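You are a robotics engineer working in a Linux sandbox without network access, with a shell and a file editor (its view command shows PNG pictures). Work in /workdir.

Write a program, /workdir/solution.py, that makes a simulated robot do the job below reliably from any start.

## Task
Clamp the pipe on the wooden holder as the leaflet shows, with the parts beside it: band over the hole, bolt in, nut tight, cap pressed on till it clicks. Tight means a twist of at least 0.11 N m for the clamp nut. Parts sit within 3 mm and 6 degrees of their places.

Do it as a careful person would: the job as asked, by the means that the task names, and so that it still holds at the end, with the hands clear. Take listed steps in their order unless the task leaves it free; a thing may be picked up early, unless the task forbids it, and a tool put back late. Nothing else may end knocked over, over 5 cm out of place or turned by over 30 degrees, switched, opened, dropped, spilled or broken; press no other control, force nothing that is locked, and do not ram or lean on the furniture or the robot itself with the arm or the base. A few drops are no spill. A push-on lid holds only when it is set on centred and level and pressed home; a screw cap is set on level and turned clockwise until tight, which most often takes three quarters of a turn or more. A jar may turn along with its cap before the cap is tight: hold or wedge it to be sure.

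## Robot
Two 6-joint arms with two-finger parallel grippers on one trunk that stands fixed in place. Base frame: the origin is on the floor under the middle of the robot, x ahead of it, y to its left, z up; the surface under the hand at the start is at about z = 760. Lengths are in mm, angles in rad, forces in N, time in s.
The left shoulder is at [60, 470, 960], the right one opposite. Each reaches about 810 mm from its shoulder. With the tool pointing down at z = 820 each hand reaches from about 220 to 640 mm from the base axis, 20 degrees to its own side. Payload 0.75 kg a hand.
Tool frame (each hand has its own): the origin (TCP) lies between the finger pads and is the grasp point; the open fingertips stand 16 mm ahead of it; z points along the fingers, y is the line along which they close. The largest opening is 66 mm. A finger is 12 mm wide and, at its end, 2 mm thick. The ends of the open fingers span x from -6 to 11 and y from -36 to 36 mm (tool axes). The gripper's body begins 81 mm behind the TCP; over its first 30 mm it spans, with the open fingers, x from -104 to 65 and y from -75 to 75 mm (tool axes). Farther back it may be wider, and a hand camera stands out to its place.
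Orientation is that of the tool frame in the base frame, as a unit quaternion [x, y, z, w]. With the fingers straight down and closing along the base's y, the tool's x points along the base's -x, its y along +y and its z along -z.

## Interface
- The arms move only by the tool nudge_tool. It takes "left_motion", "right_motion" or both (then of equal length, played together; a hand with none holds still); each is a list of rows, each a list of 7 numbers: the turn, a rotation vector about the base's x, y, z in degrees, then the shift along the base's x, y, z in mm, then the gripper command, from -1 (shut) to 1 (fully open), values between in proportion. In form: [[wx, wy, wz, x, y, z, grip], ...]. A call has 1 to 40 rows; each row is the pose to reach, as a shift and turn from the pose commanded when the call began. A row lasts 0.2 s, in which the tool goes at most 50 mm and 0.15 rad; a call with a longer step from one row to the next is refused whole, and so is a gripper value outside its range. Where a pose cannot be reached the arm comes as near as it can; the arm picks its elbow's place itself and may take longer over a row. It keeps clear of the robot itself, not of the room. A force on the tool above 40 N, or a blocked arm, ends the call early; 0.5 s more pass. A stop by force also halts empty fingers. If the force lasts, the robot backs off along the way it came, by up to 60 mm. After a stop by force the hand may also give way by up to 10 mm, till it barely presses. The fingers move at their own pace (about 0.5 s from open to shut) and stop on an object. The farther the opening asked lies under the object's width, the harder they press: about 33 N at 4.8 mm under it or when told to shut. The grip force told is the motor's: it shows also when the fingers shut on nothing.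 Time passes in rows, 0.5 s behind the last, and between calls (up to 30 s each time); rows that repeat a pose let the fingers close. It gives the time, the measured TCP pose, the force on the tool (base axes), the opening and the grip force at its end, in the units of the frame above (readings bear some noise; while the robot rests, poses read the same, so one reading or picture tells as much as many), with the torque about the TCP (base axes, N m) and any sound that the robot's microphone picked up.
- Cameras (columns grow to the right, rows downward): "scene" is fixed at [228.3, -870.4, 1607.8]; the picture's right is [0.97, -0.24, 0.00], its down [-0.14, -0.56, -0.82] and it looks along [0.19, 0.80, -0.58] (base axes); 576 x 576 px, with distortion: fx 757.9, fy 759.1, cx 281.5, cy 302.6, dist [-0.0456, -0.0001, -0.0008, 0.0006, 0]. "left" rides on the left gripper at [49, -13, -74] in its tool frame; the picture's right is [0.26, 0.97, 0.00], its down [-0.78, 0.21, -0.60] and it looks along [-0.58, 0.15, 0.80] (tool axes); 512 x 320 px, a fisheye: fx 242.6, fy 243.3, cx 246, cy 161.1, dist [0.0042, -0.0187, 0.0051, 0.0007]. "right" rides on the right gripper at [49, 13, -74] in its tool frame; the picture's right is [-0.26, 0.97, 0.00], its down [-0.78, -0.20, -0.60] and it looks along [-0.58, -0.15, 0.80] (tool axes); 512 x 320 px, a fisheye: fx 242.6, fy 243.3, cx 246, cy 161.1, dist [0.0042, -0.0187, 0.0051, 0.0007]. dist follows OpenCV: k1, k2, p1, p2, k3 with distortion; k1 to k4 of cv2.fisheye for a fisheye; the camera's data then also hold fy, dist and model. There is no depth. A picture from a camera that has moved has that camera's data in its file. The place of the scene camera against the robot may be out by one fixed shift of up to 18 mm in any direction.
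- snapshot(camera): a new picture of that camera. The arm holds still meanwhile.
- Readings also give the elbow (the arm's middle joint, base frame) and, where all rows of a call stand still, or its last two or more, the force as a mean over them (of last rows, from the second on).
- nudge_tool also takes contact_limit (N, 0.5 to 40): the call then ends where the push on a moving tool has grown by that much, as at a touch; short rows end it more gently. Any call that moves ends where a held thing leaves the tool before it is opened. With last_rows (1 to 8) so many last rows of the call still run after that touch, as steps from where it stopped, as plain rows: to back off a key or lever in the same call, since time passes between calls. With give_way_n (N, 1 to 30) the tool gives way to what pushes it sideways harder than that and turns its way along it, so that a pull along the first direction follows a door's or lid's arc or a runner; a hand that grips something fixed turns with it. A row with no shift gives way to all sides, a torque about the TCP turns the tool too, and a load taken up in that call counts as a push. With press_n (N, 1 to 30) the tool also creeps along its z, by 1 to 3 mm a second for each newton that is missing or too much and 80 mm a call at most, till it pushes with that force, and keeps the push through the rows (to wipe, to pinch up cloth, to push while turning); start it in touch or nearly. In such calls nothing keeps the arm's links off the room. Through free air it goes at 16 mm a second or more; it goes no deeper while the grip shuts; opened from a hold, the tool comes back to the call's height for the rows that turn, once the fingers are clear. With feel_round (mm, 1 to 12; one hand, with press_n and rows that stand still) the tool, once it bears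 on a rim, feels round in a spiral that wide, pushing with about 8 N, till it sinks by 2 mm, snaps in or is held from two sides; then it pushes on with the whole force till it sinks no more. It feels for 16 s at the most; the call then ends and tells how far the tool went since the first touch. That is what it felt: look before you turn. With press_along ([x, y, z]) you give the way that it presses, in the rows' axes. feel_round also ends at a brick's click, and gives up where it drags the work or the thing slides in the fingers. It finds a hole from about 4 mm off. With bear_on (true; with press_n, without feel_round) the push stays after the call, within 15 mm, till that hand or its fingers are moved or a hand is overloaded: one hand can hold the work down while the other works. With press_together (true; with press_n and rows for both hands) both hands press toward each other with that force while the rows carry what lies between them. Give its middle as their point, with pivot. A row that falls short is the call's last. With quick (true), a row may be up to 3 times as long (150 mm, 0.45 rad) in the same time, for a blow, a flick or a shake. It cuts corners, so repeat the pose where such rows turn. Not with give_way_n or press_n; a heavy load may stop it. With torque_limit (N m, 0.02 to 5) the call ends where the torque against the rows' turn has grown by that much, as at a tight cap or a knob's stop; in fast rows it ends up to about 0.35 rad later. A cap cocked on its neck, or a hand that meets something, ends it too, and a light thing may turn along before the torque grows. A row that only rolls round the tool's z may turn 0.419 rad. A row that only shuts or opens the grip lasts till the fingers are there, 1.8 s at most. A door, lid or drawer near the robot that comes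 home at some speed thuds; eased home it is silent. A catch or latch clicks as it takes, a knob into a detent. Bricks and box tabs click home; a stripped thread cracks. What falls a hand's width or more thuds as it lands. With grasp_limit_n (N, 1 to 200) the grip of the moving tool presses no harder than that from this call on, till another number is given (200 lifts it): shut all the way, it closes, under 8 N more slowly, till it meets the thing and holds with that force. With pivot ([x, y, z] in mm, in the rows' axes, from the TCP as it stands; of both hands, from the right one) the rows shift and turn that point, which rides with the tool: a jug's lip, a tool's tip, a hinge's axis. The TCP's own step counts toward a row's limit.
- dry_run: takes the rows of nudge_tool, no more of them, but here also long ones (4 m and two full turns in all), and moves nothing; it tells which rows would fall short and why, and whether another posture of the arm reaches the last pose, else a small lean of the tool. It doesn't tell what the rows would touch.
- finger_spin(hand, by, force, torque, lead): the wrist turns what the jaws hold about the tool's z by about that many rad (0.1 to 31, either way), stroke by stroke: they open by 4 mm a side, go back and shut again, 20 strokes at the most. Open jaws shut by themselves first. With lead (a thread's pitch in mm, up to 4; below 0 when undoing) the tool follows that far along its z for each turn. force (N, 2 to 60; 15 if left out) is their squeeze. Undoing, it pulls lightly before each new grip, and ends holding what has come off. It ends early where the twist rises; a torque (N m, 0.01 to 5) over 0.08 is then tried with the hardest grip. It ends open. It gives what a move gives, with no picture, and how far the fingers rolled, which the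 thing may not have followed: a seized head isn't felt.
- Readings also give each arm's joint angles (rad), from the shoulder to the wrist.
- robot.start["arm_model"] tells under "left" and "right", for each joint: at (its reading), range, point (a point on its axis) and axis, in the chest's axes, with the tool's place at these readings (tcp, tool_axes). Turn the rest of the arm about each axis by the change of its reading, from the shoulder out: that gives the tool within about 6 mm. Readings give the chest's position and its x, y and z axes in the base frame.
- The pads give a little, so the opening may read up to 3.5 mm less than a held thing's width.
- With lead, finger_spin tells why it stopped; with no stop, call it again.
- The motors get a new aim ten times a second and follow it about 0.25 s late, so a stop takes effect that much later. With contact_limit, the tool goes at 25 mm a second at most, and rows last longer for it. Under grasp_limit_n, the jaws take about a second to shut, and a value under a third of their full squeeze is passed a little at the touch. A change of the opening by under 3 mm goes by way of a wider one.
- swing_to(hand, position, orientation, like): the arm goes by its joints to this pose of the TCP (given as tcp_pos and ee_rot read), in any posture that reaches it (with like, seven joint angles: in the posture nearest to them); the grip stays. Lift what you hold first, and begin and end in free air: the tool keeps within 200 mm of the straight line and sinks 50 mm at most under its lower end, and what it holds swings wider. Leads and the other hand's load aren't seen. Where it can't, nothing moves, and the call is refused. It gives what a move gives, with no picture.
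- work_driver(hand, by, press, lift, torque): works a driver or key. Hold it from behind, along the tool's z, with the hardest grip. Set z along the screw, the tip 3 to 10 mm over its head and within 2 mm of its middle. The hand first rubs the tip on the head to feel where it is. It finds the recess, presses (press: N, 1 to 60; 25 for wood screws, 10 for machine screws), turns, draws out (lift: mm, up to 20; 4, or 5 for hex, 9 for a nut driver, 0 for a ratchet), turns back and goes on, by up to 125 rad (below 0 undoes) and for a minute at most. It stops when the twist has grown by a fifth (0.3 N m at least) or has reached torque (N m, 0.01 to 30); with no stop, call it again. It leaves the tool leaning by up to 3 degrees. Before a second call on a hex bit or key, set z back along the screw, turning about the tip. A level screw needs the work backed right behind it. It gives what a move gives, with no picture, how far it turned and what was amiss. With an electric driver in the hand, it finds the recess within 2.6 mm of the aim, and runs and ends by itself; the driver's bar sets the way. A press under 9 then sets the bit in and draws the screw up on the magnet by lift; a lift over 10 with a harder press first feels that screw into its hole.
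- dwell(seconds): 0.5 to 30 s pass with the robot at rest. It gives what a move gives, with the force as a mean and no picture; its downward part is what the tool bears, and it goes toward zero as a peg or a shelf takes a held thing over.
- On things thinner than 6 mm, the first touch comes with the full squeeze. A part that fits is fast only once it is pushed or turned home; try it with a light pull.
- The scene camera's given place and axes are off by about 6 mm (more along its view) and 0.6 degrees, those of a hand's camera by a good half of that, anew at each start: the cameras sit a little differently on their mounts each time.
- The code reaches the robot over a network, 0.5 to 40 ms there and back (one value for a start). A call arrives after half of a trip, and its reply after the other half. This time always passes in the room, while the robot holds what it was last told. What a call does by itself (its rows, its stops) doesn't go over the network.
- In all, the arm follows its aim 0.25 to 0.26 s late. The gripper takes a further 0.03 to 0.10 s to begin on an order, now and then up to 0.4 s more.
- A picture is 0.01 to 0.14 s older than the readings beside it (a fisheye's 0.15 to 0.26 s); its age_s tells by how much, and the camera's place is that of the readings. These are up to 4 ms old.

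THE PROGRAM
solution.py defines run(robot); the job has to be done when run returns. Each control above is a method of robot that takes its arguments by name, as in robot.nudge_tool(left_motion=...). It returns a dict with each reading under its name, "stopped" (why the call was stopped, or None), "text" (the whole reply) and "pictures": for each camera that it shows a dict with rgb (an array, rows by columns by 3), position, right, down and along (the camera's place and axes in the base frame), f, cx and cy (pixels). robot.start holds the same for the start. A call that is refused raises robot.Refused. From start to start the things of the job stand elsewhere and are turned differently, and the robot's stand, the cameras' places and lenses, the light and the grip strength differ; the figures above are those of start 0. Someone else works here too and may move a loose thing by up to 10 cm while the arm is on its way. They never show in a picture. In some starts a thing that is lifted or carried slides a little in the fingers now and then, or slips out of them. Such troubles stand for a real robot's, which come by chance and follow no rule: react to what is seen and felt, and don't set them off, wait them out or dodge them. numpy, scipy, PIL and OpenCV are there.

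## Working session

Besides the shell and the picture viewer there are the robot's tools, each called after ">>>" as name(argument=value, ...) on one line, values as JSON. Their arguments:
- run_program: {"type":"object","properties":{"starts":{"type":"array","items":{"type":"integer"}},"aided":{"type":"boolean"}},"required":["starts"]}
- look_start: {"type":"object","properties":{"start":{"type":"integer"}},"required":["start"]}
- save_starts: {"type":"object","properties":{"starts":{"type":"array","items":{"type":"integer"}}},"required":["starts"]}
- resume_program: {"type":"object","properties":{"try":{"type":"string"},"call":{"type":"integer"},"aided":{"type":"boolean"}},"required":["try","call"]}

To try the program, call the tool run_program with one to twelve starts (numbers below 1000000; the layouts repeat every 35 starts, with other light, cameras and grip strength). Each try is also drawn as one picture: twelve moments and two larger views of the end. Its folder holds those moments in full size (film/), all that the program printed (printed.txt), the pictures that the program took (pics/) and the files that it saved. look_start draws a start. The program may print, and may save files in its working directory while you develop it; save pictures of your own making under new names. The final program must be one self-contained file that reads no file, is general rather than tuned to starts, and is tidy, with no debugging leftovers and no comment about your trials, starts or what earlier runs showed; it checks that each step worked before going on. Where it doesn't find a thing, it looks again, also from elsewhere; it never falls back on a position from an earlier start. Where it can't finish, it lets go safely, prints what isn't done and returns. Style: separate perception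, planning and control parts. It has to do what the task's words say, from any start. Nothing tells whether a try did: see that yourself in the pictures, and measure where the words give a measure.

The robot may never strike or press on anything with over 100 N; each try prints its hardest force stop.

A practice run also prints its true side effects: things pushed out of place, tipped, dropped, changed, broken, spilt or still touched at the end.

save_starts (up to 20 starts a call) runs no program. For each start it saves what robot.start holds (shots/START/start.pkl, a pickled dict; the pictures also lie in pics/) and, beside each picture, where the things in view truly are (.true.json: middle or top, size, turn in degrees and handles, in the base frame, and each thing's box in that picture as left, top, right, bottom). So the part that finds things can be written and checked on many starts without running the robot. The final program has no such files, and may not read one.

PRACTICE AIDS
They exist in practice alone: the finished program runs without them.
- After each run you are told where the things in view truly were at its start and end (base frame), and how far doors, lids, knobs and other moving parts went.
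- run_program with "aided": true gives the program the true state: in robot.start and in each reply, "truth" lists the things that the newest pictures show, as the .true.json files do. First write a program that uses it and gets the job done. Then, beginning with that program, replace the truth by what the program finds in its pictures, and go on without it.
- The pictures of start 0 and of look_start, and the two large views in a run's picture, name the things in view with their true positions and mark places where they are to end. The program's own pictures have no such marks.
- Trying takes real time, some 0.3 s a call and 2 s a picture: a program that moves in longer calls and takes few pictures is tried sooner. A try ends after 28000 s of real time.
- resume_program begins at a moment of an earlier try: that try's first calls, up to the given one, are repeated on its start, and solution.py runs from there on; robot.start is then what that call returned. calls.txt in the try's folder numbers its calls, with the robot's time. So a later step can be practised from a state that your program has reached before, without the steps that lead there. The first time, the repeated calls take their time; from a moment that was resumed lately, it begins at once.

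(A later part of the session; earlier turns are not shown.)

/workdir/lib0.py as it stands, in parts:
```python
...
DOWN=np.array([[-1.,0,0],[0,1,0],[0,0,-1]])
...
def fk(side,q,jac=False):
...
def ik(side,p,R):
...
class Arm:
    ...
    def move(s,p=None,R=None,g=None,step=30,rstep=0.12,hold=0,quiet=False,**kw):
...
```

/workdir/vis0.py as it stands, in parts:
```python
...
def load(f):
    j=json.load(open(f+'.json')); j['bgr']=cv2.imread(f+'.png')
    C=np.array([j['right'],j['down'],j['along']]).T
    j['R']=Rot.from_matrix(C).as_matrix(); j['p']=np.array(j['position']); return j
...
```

```bash
cd /workdir; cat src/a_geometry.py src/b_fit.py
```

```text
"""Clamp the pipe on the wooden holder: band over the hole, bolt in, nut tight, cap on.

The program has five parts: geometry, perception, planning, control and the job itself.
Lengths are in mm and angles in rad unless a name says degrees; poses are 4 x 4 matrices.
"""
import cv2
import numpy as np
from scipy.spatial.transform import Rotation

# ======================================================================================
# Geometry
# ======================================================================================

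X, Y, Z = np.eye(3)
DEG = np.pi / 180


def unit(v):
    v = np.asarray(v, float)
    return v / (np.linalg.norm(v, axis=-1, keepdims=True) + 1e-12)


def turn(rotvec):
    return cv2.Rodrigues(np.asarray(rotvec, float))[0]


def rotvec_of(rot):
    return Rotation.from_matrix(rot).as_rotvec()


def pose(pos=(0, 0, 0), rot=None):
    t = np.eye(4)
    t[:3, 3] = pos
    if rot is not None:
        t[:3, :3] = rot
    return t


def spin(axis, angle):
    return pose(rot=turn(np.asarray(axis, float) * angle))


def inverse(t):
    return pose(-t[:3, :3].T @ t[:3, 3], t[:3, :3].T)


def apply(t, points):
    return np.asarray(points, float) @ t[:3, :3].T + t[:3, 3]


def twist_pose(d):
    """The pose of a small motion given as (shift, rotation vector)."""
    return pose(d[:3], turn(d[3:]))


def twist_of(t):
    return np.r_[t[:3, 3], rotvec_of(t[:3, :3])]


def skew(v):
    return np.array([[0, -v[2], v[1]], [v[2], 0, -v[0]], [-v[1], v[0], 0]])


def adjoint(t):
    """Carries a small motion from the frame t into the frame that t is given in."""
    rot = t[:3, :3]
    return np.block([[rot, skew(t[:3, 3]) @ rot], [np.zeros((3, 3)), rot]])


def spread(shift, degrees):
    """Covariance of a pose from its standard deviations in mm and degrees."""
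    return np.diag(np.r_[np.ones(3) * shift, np.ones(3) * degrees * DEG] ** 2)


def carried(t, cov):
    a = adjoint(t)
    return a @ cov @ a.T


def wrap(angle, period=2 * np.pi):
    return (angle + period / 2) % period - period / 2


def yaw_of(t):
    return np.arctan2(t[1, 0] - t[0, 1], t[0, 0] + t[1, 1])


def frame_along(axis):
    """A rotation whose z is the given axis."""
    z = unit(axis)
    x = unit(np.cross(Y if abs(z[1]) < 0.9 else -Z, z))
    return np.array([x, np.cross(z, x), z]).T


def slerp(a, b, s):
    """The pose at the share s of the straight way from a to b."""
    rot = turn(s * rotvec_of(b[:3, :3] @ a[:3, :3].T)) @ a[:3, :3]
    return pose(a[:3, 3] + s * (b[:3, 3] - a[:3, 3]), rot)


# ======================================================================================
# Perception: solids, pictures, and the fit of a solid's edges to a picture
# ======================================================================================

PLAIN, PALE, DARK = 0, 1, 2   # an edge's inner side: anything, greyer than wood, darker


def along_line(a, b, step):
    n = max(1, int(round(np.linalg.norm(b - a) / step)))
    return a + np.outer((np.arange(n) + 0.5) / n, b - a), np.tile(unit(b - a), (n, 1))


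class Prism:
    """A convex outline in x, y drawn out from z0 to z1, and set at a pose."""

    def __init__(self, outline, z0, z1, at=None, kind=PLAIN, step=4.0, weight=1.0, skip=()):
        self.at = np.eye(4) if at is None else at
        self.kind, self.weight = kind, weight
        outline = np.asarray(outline, float)
        n = len(outline)
        low, high = (apply(self.at, np.c_[outline, np.full(n, z)]) for z in (z0, z1))
        up = self.at[:3, 2]
        sides = unit(np.cross(np.roll(low, -1, 0) - low, up))
        self.normals = np.vstack([sides, -up, up])
        self.offsets = np.einsum('ij,ij->i', self.normals, np.vstack([low, low[0], high[0]]))
        self.lines = []
        for i in range(n):
            j = (i + 1) % n
            for a, b, faces in ((low[i], low[j], (i, n)), (high[i], high[j], (i, n + 1)),
                                (low[j], high[j], (i, j))):
                if not set(faces) & set(skip):
                    self.lines.append((along_line(a, b, step), faces))

    def edges(self, eye):
        facing = self.normals @ eye > self.offsets
        for (points, tangents), (f, g) in self.lines:
            if facing[f] or facing[g]:
                outward = np.tile(unit(self.normals[f] + self.normals[g]), (len(points), 1))
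                outline = facing[f] != facing[g]
                yield points, tangents, outward, self.kind if outline else PLAIN, \
                    self.weight * (1.0 if outline else 0.6)

    def hides(self, points, eye, margin):
        start = points @ self.normals.T - self.offsets - margin
        rate = (eye - points) @ self.normals.T
        at = -start / np.where(np.abs(rate) < 1e-9, 1e-9, rate)
        enter = np.where(rate < 0, at, 0).max(1)
        leave = np.where(rate >= 0, at, 1).min(1)
        return np.maximum(enter, 0) < np.minimum(leave, 1)


def box(x, y, z, **style):
    return Prism([(x[0], y[0]), (x[1], y[0]), (x[1], y[1]), (x[0], y[1])], *z, **style)


class Cylinder:
    """A round solid along the z of a pose; rims tells which of its two ends show as edges."""

    def __init__(self, radius, z0, z1, at=None, kind=PLAIN, step=4.0, weight=1.0,
                 rims=(True, True), sides=True):
        self.at = np.eye(4) if at is None else at
        self.radius, self.ends, self.rims, self.sides = radius, (z0, z1), rims, sides
        self.kind, self.step, self.weight = kind, step, weight

    def edges(self, eye):
        rot, r = self.at[:3, :3], self.radius
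        e = apply(inverse(self.at), eye)
        towards, far = np.arctan2(e[1], e[0]), np.hypot(e[0], e[1])
        half = np.arccos(min(1.0, r / far))
        if self.sides and far > r:
            for a in (towards - half, towards + half):
                out = np.array([np.cos(a), np.sin(a), 0])
                points, tangents = along_line(r * out + self.ends[0] * Z,
                                              r * out + self.ends[1] * Z, self.step)
                yield apply(self.at, points), tangents @ rot.T, \
                    np.tile(rot @ out, (len(points), 1)), self.kind, self.weight
        a = np.linspace(0, 2 * np.pi, max(12, int(2 * np.pi * r / self.step)), endpoint=False)
        out = np.c_[np.cos(a), np.sin(a), 0 * a]
        near = np.abs(wrap(a - towards)) < half
        for z, sign, shown in zip(self.ends, (-1, 1), self.rims):
            facing = sign * (e[2] - z) > 0
            groups = ((~near, True), (near, False)) if facing else ((near, True),)
            for chosen, outline in groups if shown else ():
                o = out[chosen]
                yield apply(self.at, r * o + z * Z), np.cross(Z, o) @ rot.T, \
                    unit(o + sign * Z) @ rot.T, self.kind if outline else PLAIN, \
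                    self.weight * (1.0 if outline else 0.6)

    def hides(self, points, eye, margin):
        back = inverse(self.at)
        p = apply(back, points)
        d = apply(back, eye) - p
        a = (d[:, :2] ** 2).sum(1) + 1e-9
        b = (p[:, :2] * d[:, :2]).sum(1)
        root = b * b - a * ((p[:, :2] ** 2).sum(1) - (self.radius + margin) ** 2)
        s = np.sqrt(np.maximum(root, 0))
        dz = np.where(np.abs(d[:, 2]) < 1e-9, 1e-9, d[:, 2])
        t0, t1 = (self.ends[0] - margin - p[:, 2]) / dz, (self.ends[1] + margin - p[:, 2]) / dz
        enter = np.maximum.reduce([(-b - s) / a, np.minimum(t0, t1), 0 * a])
        leave = np.minimum.reduce([(-b + s) / a, np.maximum(t0, t1), 1 + 0 * a])
        return (root > 0) & (enter < leave)


class Stroke:
    """Edges that hide nothing: lines through corners, with the inner side on their left."""

    def __init__(self, corners, normal, kind=PLAIN, step=2.0, weight=1.0):
        corners, self.normal = np.asarray(corners, float), np.asarray(normal, float)
        parts = [along_line(a, b, step) for a, b in zip(corners, corners[1:])]
        self.points, self.tangents = (np.vstack(p) for p in zip(*parts))
        self.kind, self.weight = kind, weight

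    def edges(self, eye):
        yield self.points, self.tangents, np.cross(self.tangents, self.normal), \
            self.kind, self.weight

    def hides(self, points, eye, margin):
        return np.zeros(len(points), bool)


class Edges:
    """The edge points of some solids that an eye sees; others are (pose, solids) in the way."""

    def __init__(self, solids, eye, others=()):
        found = [e for s in solids if s.weight for e in s.edges(eye) if len(e[0])]
        self.points, self.tangents, self.outward = (
            np.vstack([e[i] for e in found]) for i in range(3))
        self.kinds, self.weights = (
            np.concatenate([np.full(len(e[0]), e[i]) for e in found]) for i in (3, 4))
        hidden = np.zeros(len(self.points), bool)
        for solid in solids:
            hidden |= solid.hides(self.points, eye, -0.25)
        for at, things in others:
            back = inverse(at)
            points, other_eye = apply(back, self.points), apply(back, eye)
            for solid in things:
                hidden |= solid.hides(points, other_eye, 1.0)
        self.keep(~hidden)

    def keep(self, chosen):
        for name in ('points', 'tangents', 'outward', 'kinds', 'weights'):
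            setattr(self, name, getattr(self, name)[chosen])


class Picture:
    """A camera's picture with its lens, its colour features and the pixels that can be used."""

    DIRECTIONS = 16

    def __init__(self, data):
        self.rgb = np.asarray(data['rgb'])
        self.focal = np.array([data['f'], data.get('fy', data['f'])])
        self.centre = np.array([data['cx'], data['cy']])
        self.dist = np.asarray(data.get('dist', np.zeros(5)), float)
        self.fisheye = data.get('model') == 'fisheye'
        axes = np.array([data['right'], data['down'], data['along']], float).T
        self.told = pose(data['position'], Rotation.from_matrix(axes).as_matrix())
        smooth = cv2.GaussianBlur(self.rgb.astype(np.float32), (0, 0), 0.6)
        r, g, b = cv2.split(smooth)
        self.light = np.sqrt((r + g + b) / 765 + 0.01)
        self.grey = (b - (r + g) / 2) / (b + (r + g) / 2 + 30)
        self.features = cv2.merge([self.light, 1.3 * self.grey, (r - g) / (r + g + 30)])
        rows, cols = np.indices(r.shape)
        self.usable = np.ones(r.shape, np.uint8)
        if self.fisheye:
            self.usable[np.hypot(cols - self.centre[0], rows - self.centre[1]) > 256] = 0
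        self.usable[[0, 1, -2, -1]] = 0
        self.usable[:, [0, 1, -2, -1]] = 0
        self._maps = {}

    def project(self, p):
        k = self.dist
        if self.fisheye:
            r = np.hypot(p[..., 0], p[..., 1]) + 1e-9
            t = np.arctan2(r, p[..., 2])
            s = t * t
            scale = t * (1 + s * (k[0] + s * (k[1] + s * (k[2] + s * k[3])))) / r
        else:
            depth = np.maximum(p[..., 2], 1e-3)
            s = np.minimum((p[..., 0] ** 2 + p[..., 1] ** 2) / depth ** 2, 1.0)
            scale = (1 + s * (k[0] + s * k[1])) / depth
        return self.centre + self.focal * p[..., :2] * scale[..., None]

    def rays(self, pixels):
        m = (np.asarray(pixels, float) - self.centre) / self.focal
        d = np.linalg.norm(m, axis=-1, keepdims=True) + 1e-12
        t, k = d, self.dist
        for _ in range(6):
            s = t * t
            t = d / (1 + s * (k[0] + s * (k[1] + self.fisheye * s * (k[2] + s * k[3]))))
        angle = t if self.fisheye else np.arctan(t)
        return np.concatenate([np.sin(angle) * m / d, np.cos(angle)], -1)

    def index(self, pixels):
        h, w = self.usable.shape
        return np.clip(pixels[..., 1] + 0.5, 0, h - 1).astype(np.int32), \
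            np.clip(pixels[..., 0] + 0.5, 0, w - 1).astype(np.int32)

    def shows(self, pixels):
        return self.usable[self.index(pixels)] > 0

    def sample(self, image, pixels):
        grid = np.atleast_3d(pixels.astype(np.float32).T).T if pixels.ndim < 3 else \
            pixels.astype(np.float32)
        found = cv2.remap(image, grid.reshape(-1, pixels.shape[-2], 2), None, cv2.INTER_LINEAR,
                          borderMode=cv2.BORDER_REPLICATE)
        return found.reshape(pixels.shape[:-1] + image.shape[2:])

    def edge_maps(self, kind, reach):
        """How much each pixel looks like an edge of this kind, for each outward direction."""
        if (kind, reach) in self._maps:
            return self._maps[kind, reach]
        maps = np.empty((self.DIRECTIONS,) + self.usable.shape, np.uint8)
        if reach:
            square = np.ones((2 * reach + 1,) * 2, np.uint8)
            for i, m in enumerate(self.edge_maps(kind, 0)):
                maps[i] = cv2.blur(cv2.dilate(m, square), (reach // 2 * 2 + 3,) * 2)
        else:
            gx, gy = ([cv2.Sobel(f, -1, *d, scale=0.25) for f in cv2.split(self.features)]
                      for d in ((1, 0), (0, 1)))
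            xx, xy, yy = (sum(p * q for p, q in zip(u, v)) for u, v in ((gx, gx), (gx, gy), (gy, gy)))
            half = self.DIRECTIONS // 2
            ways = [(float(np.cos(a)), float(np.sin(a))) for a in np.arange(half) * np.pi / half]
            sizes = [cv2.sqrt(np.abs(c * c * xx + 2 * c * s * xy + s * s * yy)) for c, s in ways]
            for i, (c, s) in enumerate(ways):
                light, grey = c * gx[0] + s * gy[0], c * gx[1] + s * gy[1]
                across = 0.9 * sizes[(i + half // 2) % half]
                for j, sign in ((i, 1), (i + half, -1)):
                    g = np.maximum(contrast(sizes[i], sign * light, sign * grey, kind) - across, 0)
                    maps[j] = cv2.divide(g, g + 0.06, scale=255, dtype=cv2.CV_8U) * self.usable
        self._maps[kind, reach] = maps
        return maps


def contrast(size, lighter, greyer, kind):
    """How well a change of the features from inside to outside suits an edge's kind."""
    if kind == PALE:
        return np.maximum(0.6 * size - 0.9 * greyer, 0)
    if kind == DARK:
        return size * (lighter > 0)
    return size


class Fit:
    """Where a thing stands in a camera's frame, and how well the picture bears that out."""

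    def __init__(self, at, info, pull, support, count):
        self.at, self.info, self.pull = at, info, pull
        self.support, self.count = support, count


def linearise(picture, edges, at):
    """Pixels, outward pixel normals, and how the pixels move with the thing's own motion."""
    rot = at[:3, :3]
    p = apply(at, edges.points)
    pixels = picture.project(p)
    by_shift = np.stack([(picture.project(p + 0.05 * axis) - pixels) / 0.05 for axis in rot.T], -1)
    by_turn = np.cross(edges.points[:, None], by_shift)
    tangent = np.einsum('nij,nj->ni', by_shift, edges.tangents)
    normals = unit(tangent[:, ::-1] * (1, -1))
    outward = np.einsum('nij,nj,ni->n', by_shift, edges.outward, normals)
    return pixels, normals * np.where(outward < 0, -1, 1)[:, None], \
        np.concatenate([by_shift, by_turn], -1)


def edge_scores(picture, edges, pixels, normals, reach):
    """The mean edge response for each of many placings of the same edge points."""
    bins = np.round(np.arctan2(normals[..., 1], normals[..., 0]) / (2 * np.pi)
                    * picture.DIRECTIONS).astype(int) % picture.DIRECTIONS
    rows, cols = picture.index(pixels)
    flat = rows * picture.usable.shape[1] + cols
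    response = np.zeros(flat.shape, np.float32)
    for kind in np.unique(edges.kinds):
        i = edges.kinds == kind
        response[:, i] = picture.edge_maps(kind, reach).take(
            flat[:, i] + bins[i] * picture.usable.size)
    response[picture.usable.take(flat) == 0] = 50 + 6 * reach
    return response @ edges.weights / edges.weights.sum() / 255


def search(picture, solids, at, cov, others=(), tries=2500, keep=3):
    """The few (score, pose) within the given uncertainty that best suit the picture's edges."""
    edges = Edges(solids, inverse(at)[:3, 3], others)
    if len(edges.points) < 4:
        return [(0.0, at)]
    rng = np.random.default_rng(0)
    edges.keep(rng.permutation(len(edges.points))[:160])
    pixels, normals, motion = linearise(picture, edges, at)
    root = np.linalg.cholesky(cov + 1e-12 * np.eye(6))
    motion = (motion @ root).reshape(-1, 6)
    size = np.sqrt((motion ** 2).sum() / len(pixels))
    guesses = 1.2 * rng.standard_normal((tries, 6))
    guesses[0] = 0
    _, gains, axes = np.linalg.svd(motion / np.sqrt(len(pixels)), full_matrices=False)
    for reach in [r for r in (6, 3) if r < size / 2] + [1, 1]:
        moved = np.float32(pixels + (guesses @ motion.T).reshape(len(guesses), -1, 2))
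        scores = edge_scores(picture, edges, moved, normals, reach) - 0.004 * (guesses ** 2).sum(1)
        order = np.argsort(-scores)[:40]
        best = guesses[order]
        width = np.minimum(0.5, 0.6 * reach / gains)
        guesses = np.vstack([best, np.repeat(best, 30, 0)
                             + (rng.standard_normal((1200, 6)) * width) @ axes])
    chosen = []
    for score, guess in zip(scores[order], best):
        if all(np.linalg.norm(gains * (axes @ (guess - c))) > 2.5 for _, c in chosen):
            chosen.append((score, guess))
    return [(score, at @ twist_pose(root @ c)) for score, c in chosen[:keep]]


def edge_candidates(picture, edges, pixels, normals, reach):
    """Offsets along each normal at which the picture has an edge, and their strengths."""
    steps = np.arange(-reach - 1, reach + 1.01, 0.5)
    line = pixels[:, None] + steps[:, None] * normals[:, None]
    side = (normals[:, ::-1] * (1, -1))[:, None]
    profile = sum(picture.sample(picture.features, line + s * side) for s in (-1, 0, 1)) / 3
    change = profile[:, 3:] - profile[:, :-3]
    strength = np.zeros(change.shape[:2])
    for kind in np.unique(edges.kinds):
        c = change[edges.kinds == kind]
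        strength[edges.kinds == kind] = contrast(np.linalg.norm(c, axis=-1), c[..., 0], c[..., 1], kind)
    before, here, after = strength[:, :-2], strength[:, 1:-1], strength[:, 2:]
    peak = (here >= before) & (here > after) & (here > 0.012)
    offsets = steps[2:-3] + 0.25 + 0.25 * (after - before) / np.maximum(
        2 * here - before - after, 1e-6) * peak
    return offsets, peak * here / (here + 0.05)


def refine(picture, solids, at, prior, cov, others=()):
    """Robust least squares of the edge offsets, starting from at and held by the prior."""
    weight_of_prior = np.linalg.inv(cov + 1e-12 * np.eye(6))
    fit = Fit(prior, np.zeros((6, 6)), np.zeros(6), 0.0, 0)
    for widths in ((2.5, 2.0, 1.5), (1.2, 1.0, 0.8), (0.7, 0.7, 0.7)):
        edges = Edges(solids, inverse(at)[:3, 3], others)
        edges.keep(picture.shows(picture.project(apply(at, edges.points))))
        if len(edges.points) < 6:
            return fit
        pixels, normals, motion = linearise(picture, edges, at)
        rate = np.einsum('ni,nij->nj', normals, motion)
        offsets, strength = edge_candidates(picture, edges, pixels, normals, 5)
        away = twist_of(inverse(prior) @ at)
        step, each = np.zeros(6), np.arange(len(pixels))
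        for width in widths:
            miss = offsets - (rate @ step)[:, None]
            belief = strength / (1 + (miss / (1.6 * width)) ** 2) ** 2
            best = belief.argmax(1)
            weights = belief[each, best] * edges.weights / 0.8
            info = rate.T @ (rate * weights[:, None])
            pull = rate.T @ (weights * offsets[each, best])
            step = np.linalg.solve(info + weight_of_prior, pull - weight_of_prior @ away)
        at = at @ twist_pose(step)
        support = belief[each, best] @ edges.weights / edges.weights.sum()
        fit = Fit(at, info, pull - info @ step, support, len(pixels))
    return fit


def locate(picture, solids, prior, cov, others=(), **how):
    """The best fit of the solids near a prior pose; cov is in the thing's own frame."""
    weight_of_prior = np.linalg.inv(cov + 1e-12 * np.eye(6))

    def merit(fit):
        away = twist_of(inverse(prior) @ fit.at)
        return (fit.support - 0.2) * fit.count ** 0.5 - 0.03 * away @ weight_of_prior @ away

    return max((refine(picture, solids, at, prior, cov, others)
                for _, at in search(picture, solids, prior, cov, others, **how)), key=merit)
```

```bash
cd /workdir; cat src/c_models.py dev.py lib0.py solution.py
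```

```text
# ======================================================================================
# Perception: the shapes of the fingers and of the things of the job
# ======================================================================================

TIP_Z, TIP_X = 16.3, 3.5   # the fingertips' end and their middle, in the tool frame


def finger_edges(gap):
    """The outline of both fingers as the hand's camera sees it, in the tool frame."""
    strokes = []
    for s in (-1, 1):
        def at(x, out, z):
            return x, s * (gap / 2 + out), z
        strokes += [Stroke([at(7.2, 0, TIP_Z), at(-0.2, 0, TIP_Z)], s * -Z, DARK, 1.0),
                    Stroke([at(-1.16, 0, TIP_Z), at(-24.5, 6.3, -50)], s * -X, DARK, 2.5),
                    Stroke([at(8.16, 2.75, TIP_Z), at(15.65, 17.84, -20)], s * X, DARK, 2.0)]
    return strokes


def mask_fingers(picture, mount, gap):
    """Marks the pixels that the fingers cover as unusable."""
    blade = [(8.2, 0, TIP_Z), (8.2, 2.8, TIP_Z), (-1.2, 0, TIP_Z), (-28, 7.2, -60),
             (20, 6, -40), (19.8, 26.2, -40), (-10, 30, -60)]
    knuckle = [(12 + 13 * np.cos(a), out, -52 + 13 * np.sin(a))
               for a in np.arange(8) * np.pi / 4 for out in (6, 36)]
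    root = [(x, out, z) for x, z in ((-27, -58), (18, -58), (18, -80), (-27, -80))
            for out in (7, 45)]
    covered = np.zeros_like(picture.usable)
    for side in (-1, 1):
        for corners in map(np.array, (blade, knuckle, root)):
            corners = (corners + (0, gap / 2, 0)) * (1, side, 1)
            points = np.vstack([(s * corners[:, None] + (1 - s) * corners).reshape(-1, 3)
                                for s in (0.25, 0.5)])
            pixels = picture.project(apply(inverse(mount), points))
            cv2.fillConvexPoly(covered, cv2.convexHull(np.round(pixels).astype(np.int32)), 1)
    disc = cv2.getStructuringElement(cv2.MORPH_ELLIPSE, (7, 7))
    picture.usable[cv2.dilate(covered, disc) > 0] = 0


# The holder's frame lies on the table under the hole: y runs along the pipe toward its fixed
# end, x away from the robot. The band's frame is the same, but lies on the pipe's axis.
TABLE_Z = 760.0
PIPE_Z, PIPE_END, PIPE_R, BLOCK_Z = 50.0, -79.2, 13.35, 37.0
ALONG_Y = spin(X, -np.pi / 2)
ON_PIPE = pose((0, 0, PIPE_Z))


def circle(x, y, z, radius, n=8):
    a = np.linspace(0, 2 * np.pi, n + 1)
    return np.c_[x + radius * np.cos(a), y + radius * np.sin(a), z + 0 * a]


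def mark_on_pipe(radius, n):
    points = circle(0, 0, 0, radius, n)
    points[:, 2] = PIPE_Z + np.sqrt(13.75 ** 2 - points[:, 0] ** 2)
    return points


HOLDER = [
    Cylinder(13.6, PIPE_END, 70, ON_PIPE @ ALONG_Y, PALE, rims=(True, False)),
    Cylinder(13.6, 88, 120, ON_PIPE @ ALONG_Y, PALE, rims=(False, False)),
    Cylinder(13.6, 70, 150, ON_PIPE @ ALONG_Y, weight=0),
    box((-59.9, -20.8), (-28.1, 28.1), (17.5, BLOCK_Z), kind=PALE, step=3),
    box((-62.1, 35.4), (-110.3, 150), (0, 17.5), step=7, weight=0.7),
    box((-28, 28), (70.2, 86.8), (17.5, 36.4), weight=0.7),
    box((-28, 28), (120.2, 136.8), (17.5, 36.4), weight=0.7),
    Stroke(mark_on_pipe(6.65, 16), Z, PLAIN, 3),
    Stroke(mark_on_pipe(1.75, 8), Z, DARK, 2),
    *(Stroke(circle(x, y, 18.2, 3.4), Z, PALE, 3) for x in (-53.2, 26.9) for y in (-101.4, 142)),
]


def forked_lug(z0, z1, weight):
    style = dict(kind=PALE, step=2.5, weight=weight)
    prong = [(-47.5, -14.8), (-28, -14.8), (-28, -5), (-43.3, -5), (-47.5, -7.5)]
    return [Prism(prong, z0, z1, skip=(1,), **style),
            Prism([(x, -y) for x, y in prong[::-1]], z0, z1, skip=(2,), **style),
            box((-28, -14), (-14.8, 14.8), (z0, z1), skip=(1, 3), **style),
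            box((-28, -27), (-5, 5), (z0, z1), skip=(0, 1, 2), **style)]


BAND = [Cylinder(15, -38, 38, ALONG_Y, PALE, 3), *forked_lug(4, 7, 1.0), *forked_lug(-7, -4, 0.7)]

import glob,json,pickle,os,time
_src=''.join(open(f).read() for f in sorted(glob.glob('/workdir/src/[a-z]_*.py')))
exec(compile(_src,'/workdir/tmp/all.py','exec'))
open('/workdir/tmp/all.py','w').write(_src)
np.set_printoptions(precision=2,suppress=True,linewidth=200)
def loadpic(f):
    j=json.load(open(f+'.json')); j['rgb']=cv2.imread(f+'.png')[...,::-1].copy(); return j
def draw(pic,items,sc=3,crop=None,size=None,label='',rot=True):
    """items: (solids, at, others[, colour])"""
    im=cv2.resize(pic.rgb[...,::-1].copy(),None,fx=sc,fy=sc,interpolation=cv2.INTER_CUBIC);allp=[]
    for it in items:
        e=Edges(it[0],inverse(it[1])[:3,3],it[2]);px=pic.project(apply(it[1],e.points));ok=pic.shows(px);allp.append(px)
        for p,o in zip(px,ok):
            cv2.circle(im,tuple(int(v) for v in ((p+.5)*sc-.5)*16),int(16*1.0),(it[3] if len(it)>3 else (0,0,255)) if o else (120,120,0),-1,cv2.LINE_AA,4)
    if crop is not None:
        c=np.vstack(allp[:1]).mean(0) if crop is True else crop
        im=cv2.getRectSubPix(im,(int(size[0]),int(size[1])),tuple(float(v) for v in np.round((np.array(c)+.5)*sc)+.5))
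    if rot: im=im[::-1,::-1].copy()
    cv2.putText(im,label,(3,14),0,0.5,(0,0,0),3);cv2.putText(im,label,(3,14),0,0.5,(0,255,255),1)
    return im
def sheet(ims,cols,out='/workdir/tmp/a.png'):
    ims=list(ims)
    while len(ims)%cols: ims.append(ims[0]*0)
    cv2.imwrite(out,np.vstack([np.hstack(ims[i:i+cols]) for i in range(0,len(ims),cols)]))
def calibrate_geometry(make,g,free,data,iters=4,verbose=True):
    """data: list of dict(pic,at,prior,cov,others,args); make(g,*args)->solids"""
    for it in range(iters):
        H=np.eye(len(free))*0.3;b=np.zeros(len(free));sup=[]
        for d in data:
            args=d.get('args',());S=make(g,*args);oth=d.get('others',())
            f=refine(d['pic'],S,d['at'],d['prior'],d['cov'],oth);d['at']=f.at;d['fit']=f;sup.append(f.support)
            eye=inverse(f.at)[:3,3];e=Edges(S,eye,oth);e.keep(d['pic'].shows(d['pic'].project(apply(f.at,e.points))))
            px,n,mo=linearise(d['pic'],e,f.at);rate=np.einsum('ni,nij->nj',n,mo)
            off,st=edge_candidates(d['pic'],e,px,n,5);bel=st/(1+(off/(2.5 if it<iters-2 else 1.3))**2)**2;k=bel.argmax(1);i=np.arange(len(k));w=bel[i,k]*e.weights;r=off[i,k]
            J=[]
            for name in free:
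                g2=dict(g);g2[name]+=0.002;S2=make(g2,*args)
                P=np.vstack([x[0] for s in S2 if s.weight for x in s.edges(eye)]);P0=np.vstack([x[0] for s in S if s.weight for x in s.edges(eye)])
                if len(P)!=len(P0): J.append(np.zeros(len(px)));continue
                idx=np.abs(e.points[:,None]-P0[None]).sum(2).argmin(1) if name==free[0] or 'idx' not in d else d['idx'];d['idx']=idx
                J.append(np.einsum('ni,ni->n',d['pic'].project(apply(f.at,P[idx]))-px,n)/0.002)
            d.pop('idx',None)
            J=np.array(J).T;Wp=np.linalg.inv(d['cov']);away=twist_of(inverse(d['prior'])@f.at)
            A=rate.T@(rate*w[:,None])+Wp;B=rate.T@(J*w[:,None]);a=rate.T@(w*r)-Wp@away
            H+=J.T@(J*w[:,None])-B.T@np.linalg.solve(A,B);b+=J.T@(w*r)-B.T@np.linalg.solve(A,a)
        s=np.linalg.solve(H,b)
        for n_,v in zip(free,s): g[n_]+=float(v)
        if verbose: print(it,'sup %.3f'%np.mean(sup),'step %.2f'%np.abs(s).max())
    print(' '.join('%s=%.2f(%.2f)'%(n_,g[n_],v) for n_,v in zip(free,np.sqrt(np.diag(np.linalg.inv(H))))))
    return g
def nominal_mount(side):
    sg=1 if side=='left' else -1
    al=np.array([-0.577,0.153*sg,0.8023]);rt=np.array([0.256*sg,0.9667,0])
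    return pose([48.4,-13*sg,-73.6],Rotation.from_matrix(np.array([rt,np.cross(al,rt),al]).T).as_matrix())
def handpic(f,gap=66.1,mount=None):
    side='left' if 'left' in os.path.basename(f) else 'right'
    pic=Picture(loadpic(f))
    if mount is None:
        M=nominal_mount(side);mount=inverse(locate(pic,finger_edges(gap),inverse(M),carried(M,spread(2.8,0.3))).at);pic._maps={}
    mask_fingers(pic,mount,gap);pic.mount=mount;pic.side=side
    return pic
import numpy as np, cv2, pickle
from scipy.spatial.transform import Rotation as Rot
DOWN=np.array([[-1.,0,0],[0,1,0],[0,0,-1]])
def Rz(d): return Rot.from_euler('z',d,degrees=True).as_matrix()
def Ry(d): return Rot.from_euler('y',d,degrees=True).as_matrix()
def Rx(d): return Rot.from_euler('x',d,degrees=True).as_matrix()
def rz(a): c,s=np.cos(a),np.sin(a); return np.array([[c,-s,0],[s,c,0],[0,0,1.]])
def ry(a): c,s=np.cos(a),np.sin(a); return np.array([[c,0,s],[0,1.,0],[-s,0,c]])
np.set_printoptions(precision=2,suppress=True,linewidth=200)
SH={'left':np.array([60,470,960.]),'right':np.array([60,-470,960.])}
LO=np.array([-3.054,-1.815,0.035,-3.054,-1.832,-3.054]);HI=np.array([3.054,1.2217,3.1067,3.054,2.199,3.054])
def canon(side,q7):
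    s=-1 if side=='left' else 1
    return np.array([s*q7[0],q7[1],q7[3],s*q7[4],q7[5],s*q7[6]])
def fk(side,q,jac=False):
    p=SH[side].copy();R=rz(q[0]);O=[p.copy(),p.copy()];A=[np.array([0,0,1.]),R[:,1]]
    R=R@ry(q[1]);p=p+R@[59.55,0,300];O.append(p);A.append(R[:,1])
    R=R@ry(q[2]);p=p+R@[0,0,300];O.append(p);A.append(R[:,2])
    R=R@rz(q[3]);O.append(p);A.append(R[:,1])
    R=R@ry(q[4]);O.append(p);A.append(R[:,2])
    R=R@rz(q[5]);p=p+R@[0,0,199.7]
    if jac: return p,R,np.array([np.r_[np.cross(a,p-o),a] for a,o in zip(A,O)]).T
    return p,R
def ik(side,p,R):
    w=np.array(p)-199.7*R[:,2]-SH[side]
    q0=np.arctan2(w[1],w[0]);r=np.hypot(w[0],w[1]);D=np.hypot(r,w[2])
    a=np.hypot(59.55,300);b=300;o=np.arctan2(59.55,300)
    c=(D*D-a*a-b*b)/(2*a*b)
    if abs(c)>1: return None
    e=np.arccos(c);q1=np.arctan2(r,w[2])-np.arctan2(b*np.sin(e),a+b*np.cos(e))-o;q2=e+o
    M=(rz(q0)@ry(q1+q2)).T@R
    q4=np.arccos(np.clip(M[2,2],-1,1));q3=np.arctan2(M[1,2],M[0,2]);q5=np.arctan2(M[2,1],-M[2,0])
    return np.array([q0,q1,q2,q3,q4,q5])
def ok(q): return q is not None and (q>LO).all() and (q<HI).all()
class Arm:
    def __init__(s,robot,side):
        s.r=robot; s.side=side; s.last=robot.start
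        s.p,s.R=s.read(); s.g=1.0; s.log=[]
    def read(s,d=None):
        d=d or s.last
        return np.array(d[s.side+'_tcp_pos']),Rot.from_quat(d[s.side+'_ee_rot']).as_matrix()
    def q(s): return canon(s.side,s.last[s.side+'_joint angles'])
    def move(s,p=None,R=None,g=None,step=30,rstep=0.12,hold=0,quiet=False,**kw):
        p=s.p if p is None else np.array(p,float); R=s.R if R is None else R
        g=s.g if g is None else g
        qc=ik(s.side,p,R)
        if not ok(qc): print('UNREACHABLE',p,qc); return s.last
        rv=Rot.from_matrix(R@s.R.T).as_rotvec(); d=p-s.p
        n=int(max(1,np.ceil(np.linalg.norm(d)/step),np.ceil(np.linalg.norm(rv)/rstep)))
        rows=[[*np.degrees(rv*k/n),*(d*k/n),g] for k in range(1,n+1)]
        rows+=[rows[-1]]*hold
        s.last=s.r.nudge_tool(**{s.side+'_motion':[[float(x) for x in r] for r in rows]},**kw)
        s.p,s.R,s.g=p,R,g
        a,b=s.read()
        s.log.append(dict(p=p,R=R,qc=qc,last={k:v for k,v in s.last.items() if k not in('pictures','truth')}))
        if not quiet: print(s.side[0],'t',s.last['time_s'],'cmd',p,'err',a-p,'dq',np.round(1000*(s.q()-qc)).astype(int),'F',s.last[s.side+'_contact_force'],'gap',s.last[s.side+'_finger_gap'],s.last['stopped'])
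        if s.last['stopped'] or not s.last['text'].startswith('time_s'): print(s.last['text'].split('time_s')[0])
        return s.last
    def snap(s):
        r=s.r.snapshot(camera=s.side); return r
def look(side,target,dist,az,el,roll=0):
    """tool pose so that the camera looks at target along direction (az, el below the horizon)"""
    sg=1 if side=='left' else -1
    c=np.array([48.4,-13*sg,-73.6]);al=np.array([-0.577,0.153*sg,0.8023]);rt=np.array([0.256*sg,0.9667,0]);dn=np.cross(al,rt)
    C=np.array([rt,dn,al]).T
    a=Rz(az)@Ry(el)@[1,0,0];r=Rz(az)@[0,1,0];W=np.array([r,np.cross(a,r),a]).T@Rz(roll)
    R=Rot.from_matrix(W@C.T).as_matrix()
    return np.array(target)-dist*a-R@c,R
import sys; sys.path.insert(0,'/workdir')
from lib0 import *
import json
def run(robot):
    L=Arm(robot,'left'); R=Arm(robot,'right')
    T={t['name']:t for t in robot.start['truth']}
    nut=T['clamp nut']['centre']
    for s,h in json.load(open('/workdir/holder_true.json')).items():
        tt=[t for c in('scene','left','right') for t in json.load(open(f'/workdir/shots/{s}/pics/000_{c}.true.json'))['things'] if t['name']=='clamp nut']
        if np.allclose(tt[0]['centre'],nut,atol=1.5): H=np.r_[h,790]
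    out=[];rng=np.random.default_rng(int(nut[0]))
    for A,B,sg in((R,L,-1),(L,R,1)):
        B.move([300,-sg*330,1020],DOWN,quiet=True)
        n=0
        for k in range(3000):
            p,Rm=look(A.side,H+[-20,0,0],rng.uniform(170,260),-sg*rng.uniform(-25,85),rng.uniform(25,70),rng.uniform(-25,25))
            q=ik(A.side,p,Rm)
            if not ok(q) or q[1]>1.17 or q[2]<0.4 or abs(q[3])>1.3 or p[2]<890 or p[0]>H[0] or Rm[2,2]>-0.6: continue
            A.move(p,Rm,hold=1,quiet=True); r=A.snap(); out.append((A.side,A.log[-1],r,H));n+=1
            if n==10: break
    pickle.dump(out,open('views.pkl','wb'))
```

```bash
cd /workdir; cat > tmp/t1.py <<'E'
import json,numpy as np
H=json.load(open('holder_true.json'))
for s,h in H.items():
    T={t['name']:t for c in('scene','left','right') for t in json.load(open(f'shots/{s}/pics/000_{c}.true.json'))['things']}
    def d(p): return '%3d/%3d'%(np.hypot(p[0]-60,p[1]-470),np.hypot(p[0]-60,p[1]+470))
    o='%2s (%3d,%3d) %s |'%(s,h[0],h[1],d([h[0]-33,h[1]]))
    for n in('steel band clamp','short carriage bolt','clamp nut','white end cap','tall socket'):
        if n in T:
            c=T[n]['centre'];o+=' (%4d,%4d) %s'%(c[0]-h[0],c[1]-h[1],d(c) if n!='tall socket' else '')+(' y%4d'%(T[n]['yaw_deg']+90 if 'yaw_deg' in T[n] else T[n].get('yaw',0)+90) if 'band' in n else '')+' |'
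    print(o)
E
python3 tmp/t1.py; head -c 900 shots/0/pics/000_left.true.json; cat shots/0/pics/000_left.json
```

```text
 0 (517,109) 556/718 | ( 122,-200) 806/692 y  -6 | (-158, -79) 531/582 | ( -82, -92) 588/614 | (-118,-168) 628/532 | (-111,  47)  |
 1 (517,109) 556/718 | (  20,-160) 707/635 y -27 | ( -69,-130) 625/593 | ( -92, -36) 539/654 | (   0,-331) 829/520 | ( -76,  81)  |
 2 (517,  9) 626/640 | (   0,-211) 812/529 y -38 | ( -82, -78) 656/549 | (-160, -37) 579/532 | (-148,-187) 717/425 | (-135,  26)  |
 3 (517,109) 556/718 | (  32,-157) 713/646 y  -6 | ( -74,-171) 655/559 | ( -80,  74) 473/754 | ( -19,-247) 749/549 | (-144,  64)  |
 4 (567,209) 541/828 | (  24,-238) 729/691 y   6 | (-131, -17) 467/761 | ( -79,  53) 475/848 | ( -52,-233) 671/637 | (-118, 105)  |
 5 (467,  9) 593/608 | (  18,-154) 748/535 y -20 | ( -78, -93) 644/507 | (-168,-144) 650/411 | ( -50,-280) 822/408 | ( -82, -27)  |
 6 (467,-40) 632/569 | ( 101,-163) 844/574 y   1 | ( -71,-165) 754/427 | ( -74,  72) 550/602 | (   6,-198) 821/474 | (-111,  26)  |
 7 (467,  9) 593/608 | ( 105,-170) 813/598 y -10 | (-117, -70) 605/501 | ( -92,  64) 506/628 | ( -78,-261) 793/394 | (-109, 134)  |
 8 (467, 59) 555/648 | ( 102,-146) 755/637 y  12 | ( -93, -45) 553/576 | ( -38,-127) 652/545 | (  15,-334) 856/465 | (-168,  33)  |
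 9 (517,109) 556/718 | (  34,-155) 712/649 y  20 | ( -71,-124) 619/596 | ( -86,  24) 500/708 | ( -37,-332) 810/487 | ( -72, 122)  |
10 (517,109) 556/718 | (  37,-200) 748/623 y   1 | (-159,-106) 553/559 | (-120,-193) 648/512 | ( -32,-311) 795/502 | (-139,  20)  |
11 (517,209) 497/801 | ( -46,-171) 596/653 y -38 | (-159, -59) 437/687 | ( -88, -87) 507/697 | (-149,-310) 648/480 | ( -73,  46)  |
12 (517, 59) 590/678 | ( -64,-186) 714/521 y -28 | (-154,-199) 681/448 | (-125, -62) 577/572 | ( -13,-280) 821/509 | (-123,   5)  |
13 (467, 59) 555/648 | (  70,-203) 778/578 y   5 | ( -16,-174) 703/528 | (-130,   4) 491/601 | ( -87,-162) 656/486 | (-127,  49)  |
14 (517,209) 497/801 | (  18,-169) 641/697 y -19 | (-123,-120) 506/651 | (-127, -75) 470/688 | (-152,-229) 577/543 | ( -76,  95)  |
15 (467,  9) 593/608 | ( -41,-193) 749/464 y -23 | (-158, -45) 563/500 | (-109,   8) 541/571 | (-130,-330) 838/314 | (-118, -95)  |
16 (517,109) 556/718 | (  16,-249) 772/577 y   1 | (-157,-143) 586/529 | (-146,  82) 417/731 | (-107,-200) 661/515 | ( -72, 147)  |
17 (517, 59) 590/678 | (  67,-186) 795/627 y -23 | ( -73,  25) 543/674 | (-117,  57) 490/678 | ( -55,-163) 700/543 | (-123,   0)  |
18 (467,109) 519/690 | (  31,-189) 703/587 y   7 | (-118,-115) 556/546 | (-161,   3) 433/632 | (-143,-230) 647/437 | ( -89,  16)  |
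19 (467,  9) 593/608 | (  53,-143) 759/570 y -27 | (-142,-138) 655/431 | ( -51,-121) 682/504 | (-151, -79) 597/474 | (-136,  -4)  |
21 (517, 59) 590/678 | (  16,-182) 759/587 y  30 | ( -83, -92) 626/575 | ( -94,-148) 666/526 | (-140,-305) 783/388 | (-123, -44)  |
22 (517,159) 525/759 | (  64,-222) 746/661 y -24 | (-133,-188) 594/547 | ( -88,-124) 570/625 | ( -41,-126) 603/652 | (-124,   5)  |
23 (517, 59) 590/678 | ( -61,-160) 694/541 y   3 | (-150, -87) 585/538 | (-165,  78) 442/674 | (  55,-214) 808/601 | ( -81, -44)  |
24 (517,109) 556/718 | (  67,-186) 758/655 y  23 | (-100,-172) 641/541 | (-117, -77) 554/606 | (-118,-230) 681/486 | (-113, 136)  |
25 (567,159) 566/788 | (  49,-241) 784/678 y  -5 | (-134,-116) 566/634 | (-148,  47) 445/766 | (-137,-199) 630/567 | (-108,  60)  |
26 (517,109) 556/718 | (  85,-166) 756/682 y -20 | (-180,-114) 549/541 | ( -92, -55) 553/638 | (-110,-251) 703/477 | (-135,  14)  |
27 (517,159) 525/759 | (  57,-180) 711/683 y -11 | (-160, -41) 460/658 | (-172,-123) 519/580 | (-111,-120) 552/615 | ( -94, -61)  |
28 (467, 59) 555/648 | (  76,-148) 739/615 y  -1 | ( -51,-131) 648/533 | (-121, -79) 567/533 | (-127,-238) 706/403 | (-151,  62)  |
29 (517,109) 556/718 | (  16,-214) 745/598 y   0 | (-141,-153) 603/530 | ( -95,  68) 465/742 | ( -96,-216) 680/511 | ( -94, -56)  |
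30 (517,109) 556/718 | (  50,-220) 771/622 y -36 | (-110,  42) 470/712 | (-161, -59) 513/598 | ( -77,-232) 704/514 | (-123, 140)  |
31 (467,  9) 593/608 | (  53,-171) 782/554 y  15 | (-113,-256) 774/369 | (-117,  43) 507/598 | (-144,-310) 814/312 | (-117,  90)  |
32 (467,109) 519/690 | (  64,-199) 732/605 y -15 | (-102, -24) 491/633 | ( -83, -72) 540/601 | ( -47,-189) 657/530 | ( -79,  31)  |
33 (467,-40) 632/569 | (  96,-106) 796/598 y  32 | (-130,-101) 671/429 | (-156,  68) 508/557 | ( -67,-215) 801/401 | (-123, -21)  |
34 (517,209) 497/801 | ( -21,-150) 599/685 y -10 | (-111, -38) 457/728 | ( -93,-143) 543/647 | (-112,-341) 693/482 | ( -81, 153)  |
{"time_s": 0.0, "things": [{"name": "steel band clamp", "centre": [640.0, -91.0, 773.0], "size": [76.0, 64.0, 32.0], "yaw": -96.0, "tilt": 11, "foot_top_z": [752.0, 795.0]}, {"name": "short carriage bolt", "centre": [359.0, 30.0, 775.0], "size": [20.0, 20.0, 30.0], "yaw": -17.0, "tilt": 0, "foot_top_z": [760.0, 790.0], "box": [152, 36, 166, 49]}, {"name": "clamp nut", "centre": [435.0, 17.0, 764.0], "size": [14.0, 16.0, 8.0], "yaw": 83.0, "tilt": 0, "foot_top_z": [760.0, 768.0], "box": [145, 77, 154, 87]}, {"name": "white end cap", "centre": [399.0, -59.0, 773.0], "size": [33.0, 33.0, 27.0], "yaw": -124.0, "tilt": 0, "foot_top_z": [760.0, 787.0], "box": [99, 49, 124, 73]}, {"name": "tall socket", "centre": [406.0, 157.0, 792.0], "size": [19.0, 19.0, 64.0], "yaw": -107.0, "tilt": 0, "foot_top_z": [760.0, 823.0], "box": [218, 74, 231, 97]}]}{"position": [265.5, 152.1, 1178.6], "right": [-0.2532, 0.9673, 0.0171], "down": [0.7833, 0.1945, 0.5905], "along": [0.5678, 0.1629, -0.8069], "f": 242.6, "cx": 246.0, "cy": 161.1, "fy": 243.3, "dist": [0.0042, -0.0187, 0.0051, 0.0007], "model": "fisheye", "age_s": 0.22}
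```

```bash
cd /workdir; cat > solution.py <<'E'
import sys; sys.path.insert(0,'/workdir')
from lib0 import *
def run(robot):
    L=Arm(robot,'left'); R=Arm(robot,'right')
    R.move([300,-330,1020],DOWN,quiet=True)
    L.move([400,130,900],DOWN,hold=2)
    q0=ik('left',L.p,L.R)
    seq=list(range(0,12))+list(range(12,-12,-1))+list(range(-12,6))+[4,2,0,-2,-4,-2,0,2,4,4,4]
    for k in seq:
        q=q0+k*np.array([2,3,-3,2,2,3])*1e-3
        p,Rm=fk('left',q)
        L.move(p,Rm,quiet=True)
        print(k,'dq',np.round(1000*(L.q()-q)).astype(int),'q',np.round(1000*(L.q()-q0)).astype(int),np.array(L.last['left_tcp_pos'])-fk('left',L.q())[0],L.last['left_contact_force'],L.last['time_s'])
    r=robot.dwell(seconds=5);L.last=r;print(np.round(1000*(L.q()-q)).astype(int))
    print(r['text'])
    pickle.dump(L.log,open('log.pkl','wb'))
E
```

```text
(no output)
```

>>> run_program(starts=[0])

```text
start 0: the program ran to its end; ended at 57 s after 68 calls; force stops 0; side effects: none; picture: runs/008_start0/film.png
truly, at the start (base frame, mm): steel band clamp middle [640.0, -91.0, 773.0], turned -96.0 degrees; short carriage bolt middle [359.0, 30.0, 775.0], turned -17.0 degrees; clamp nut middle [435.0, 17.0, 764.0], turned 83.0 degrees; white end cap middle [399.0, -59.0, 773.0], turned -124.0 degrees; tall socket middle [406.0, 157.0, 792.0], turned -107.0 degrees
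truly, at the end (base frame, mm): steel band clamp middle [640.0, -91.0, 773.0], turned -96.0 degrees; short carriage bolt middle [359.0, 30.0, 775.0], turned -17.0 degrees; clamp nut middle [435.0, 17.0, 764.0], turned 83.0 degrees; white end cap middle [399.0, -59.0, 773.0], turned -124.0 degrees; tall socket middle [406.0, 157.0, 792.0], turned -107.0 degrees; spare repair clamp sprung half middle [426.0, -581.0, 990.0], turned to 16.4 degrees (shut 0.0, open 60.0); spare repair clamp middle [420.0, -582.0, 965.0], turned -80.0 degrees; clamp leaflet middle [693.0, 138.0, 854.0], turned -77.0 degrees; steel parts dish middle [620.0, -590.0, 981.0], turned -90.0 degrees
truly, parts that move: spare repair clamp sprung half turns from 0 (shut) to 60 (open) degrees: 16.4 at the start, 16.4 to 16.4 on the way, 16.4 at the end
4 -0.2 ] [-5.4, 4.5, -0.1] 39.3
0 dq [ -4 -18  34  -3 -12  -2] q [ -4 -18  34  -3 -12  -2] [-0.09  0.11 -0.29] [-7.7, 6.2, -0.7] 40.0
1 dq [ -6 -17  30  -4  -8  -5] q [ -4 -14  27  -2  -6  -2] [ 0.31 -0.06 -0.17] [-6.6, 6.2, -0.4] 40.7
2 dq [ -6 -18  31  -6 -10  -8] q [ -2 -12  25  -2  -6  -2] [-0.09 -0.09 -0.49] [-7.3, 5.8, -0.3] 41.5
3 dq [ -3 -18  32  -8 -12  -6] q [ 3 -9 23 -2 -6  3] [-0.07 -0.09 -0.22] [-6.7, 5.9, -1.0] 42.2
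4 dq [ -5 -17  32  -5 -13  -4] q [ 3 -5 20  3 -5  8] [-0.05 -0.04 -0.16] [-6.8, 5.8, -0.6] 42.9
5 dq [ -5 -19  33  -7 -15  -5] q [ 5 -4 18  3 -5 10] [-0.2   0.06 -0.55] [-7.0, 6.2, -0.5] 43.6
4 dq [ -3 -14  30  -5 -11  -2] q [ 5 -2 18  3 -3 10] [ 0.28 -0.12 -0.1 ] [-6.8, 4.5, -1.7] 44.3
2 dq [ 1 -8 24 -1 -7  4] q [ 5 -2 18  3 -3 10] [ 0.28 -0.12 -0.1 ] [0.3, 1.5, -0.4] 45.2
0 dq [ 5 -2 18  3 -8  1] q [ 5 -2 18  3 -8  1] [-0.13 -0.31 -0.09] [5.3, -4.2, 0.2] 45.9
-2 dq [  5   4  21  -1 -15   7] q [  1  -2  27  -5 -19   1] [ 0.14  0.25 -0.25] [8.2, -7.0, -0.7] 46.6
-4 dq [  4   8  17   1 -11   8] q [ -4  -4  29  -7 -19  -4] [ 0.12 -0.13 -0.44] [7.6, -6.5, -0.8] 47.4
-2 dq [  0   1  23  -8 -15  -1] q [ -4  -5  29 -12 -19  -7] [-0.06 -0.02 -0.32] [2.8, -3.5, -1.4] 48.1
0 dq [ -4  -5  29  -7 -13   0] q [ -4  -5  29  -7 -13   0] [ 0.22 -0.24 -0.03] [-1.3, 1.1, -1.6] 48.9
2 dq [ -8 -11  33  -6 -10  -6] q [-4 -5 27 -2 -6  0] [ 0.62 -0.07 -0.1 ] [-5.3, 4.4, -2.1] 49.6
4 dq [ -7 -17  34  -5 -11  -9] q [ 1 -5 22  3 -3  3] [ 0.43  0.13 -0.01] [-5.8, 5.3, -0.9] 50.3
4 dq [ -5 -16  32  -5 -11  -7] q [ 3 -4 20  3 -3  5] [-0.42 -0.07 -0.09] [-6.7, 5.3, -0.2] 51.0
4 dq [ -5 -16  32  -5 -11  -7] q [ 3 -4 20  3 -3  5] [-0.22 -0.17  0.01] [-6.7, 5.0, -0.5] 51.7
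[ -5 -16  30  -5 -11  -7]
time_s: 57.2
left_tcp_pos: [398.6, 135.0, 896.5]
left_ee_rot: [0.001, 1.0, 0.005, -0.003]
left_contact_force: [-5.1, 3.1, 0.2]
left_mean force: [-5.47, 4.6, -0.19]
left_moment: [0.0, -0.01, 0.11]
left_finger_gap: 66.2
left_finger_force: 0.1
left_joint angles: [0.782, 0.497, 0.0, 1.41, -0.003, 1.246, 0.78]
left_elbow: [199.9, 330.9, 1195.4]
right_tcp_pos: [299.3, -330.4, 1023.9]
right_ee_rot: [0.0, 1.0, 0.004, 0.0]
right_contact_force: [0.1, 0.5, 0.4]
right_mean force: [0.7, 0.76, -0.07]
right_moment: [-0.03, 0.02, -0.05]
right_finger_gap: 66.0
right_finger_force: 0.1
right_joint angles: [0.524, -0.265, 0.0, 1.974, 0.007, 1.428, 0.522]
right_elbow: [40.7, -480.6, 1266.7]
chest position: [-0.1, -0.1, 960.1]
chest axes: [[1.0, 0.0, 0.0], [0.0, 1.0, 0.0], [0.0, 0.0, 1.0]]
```

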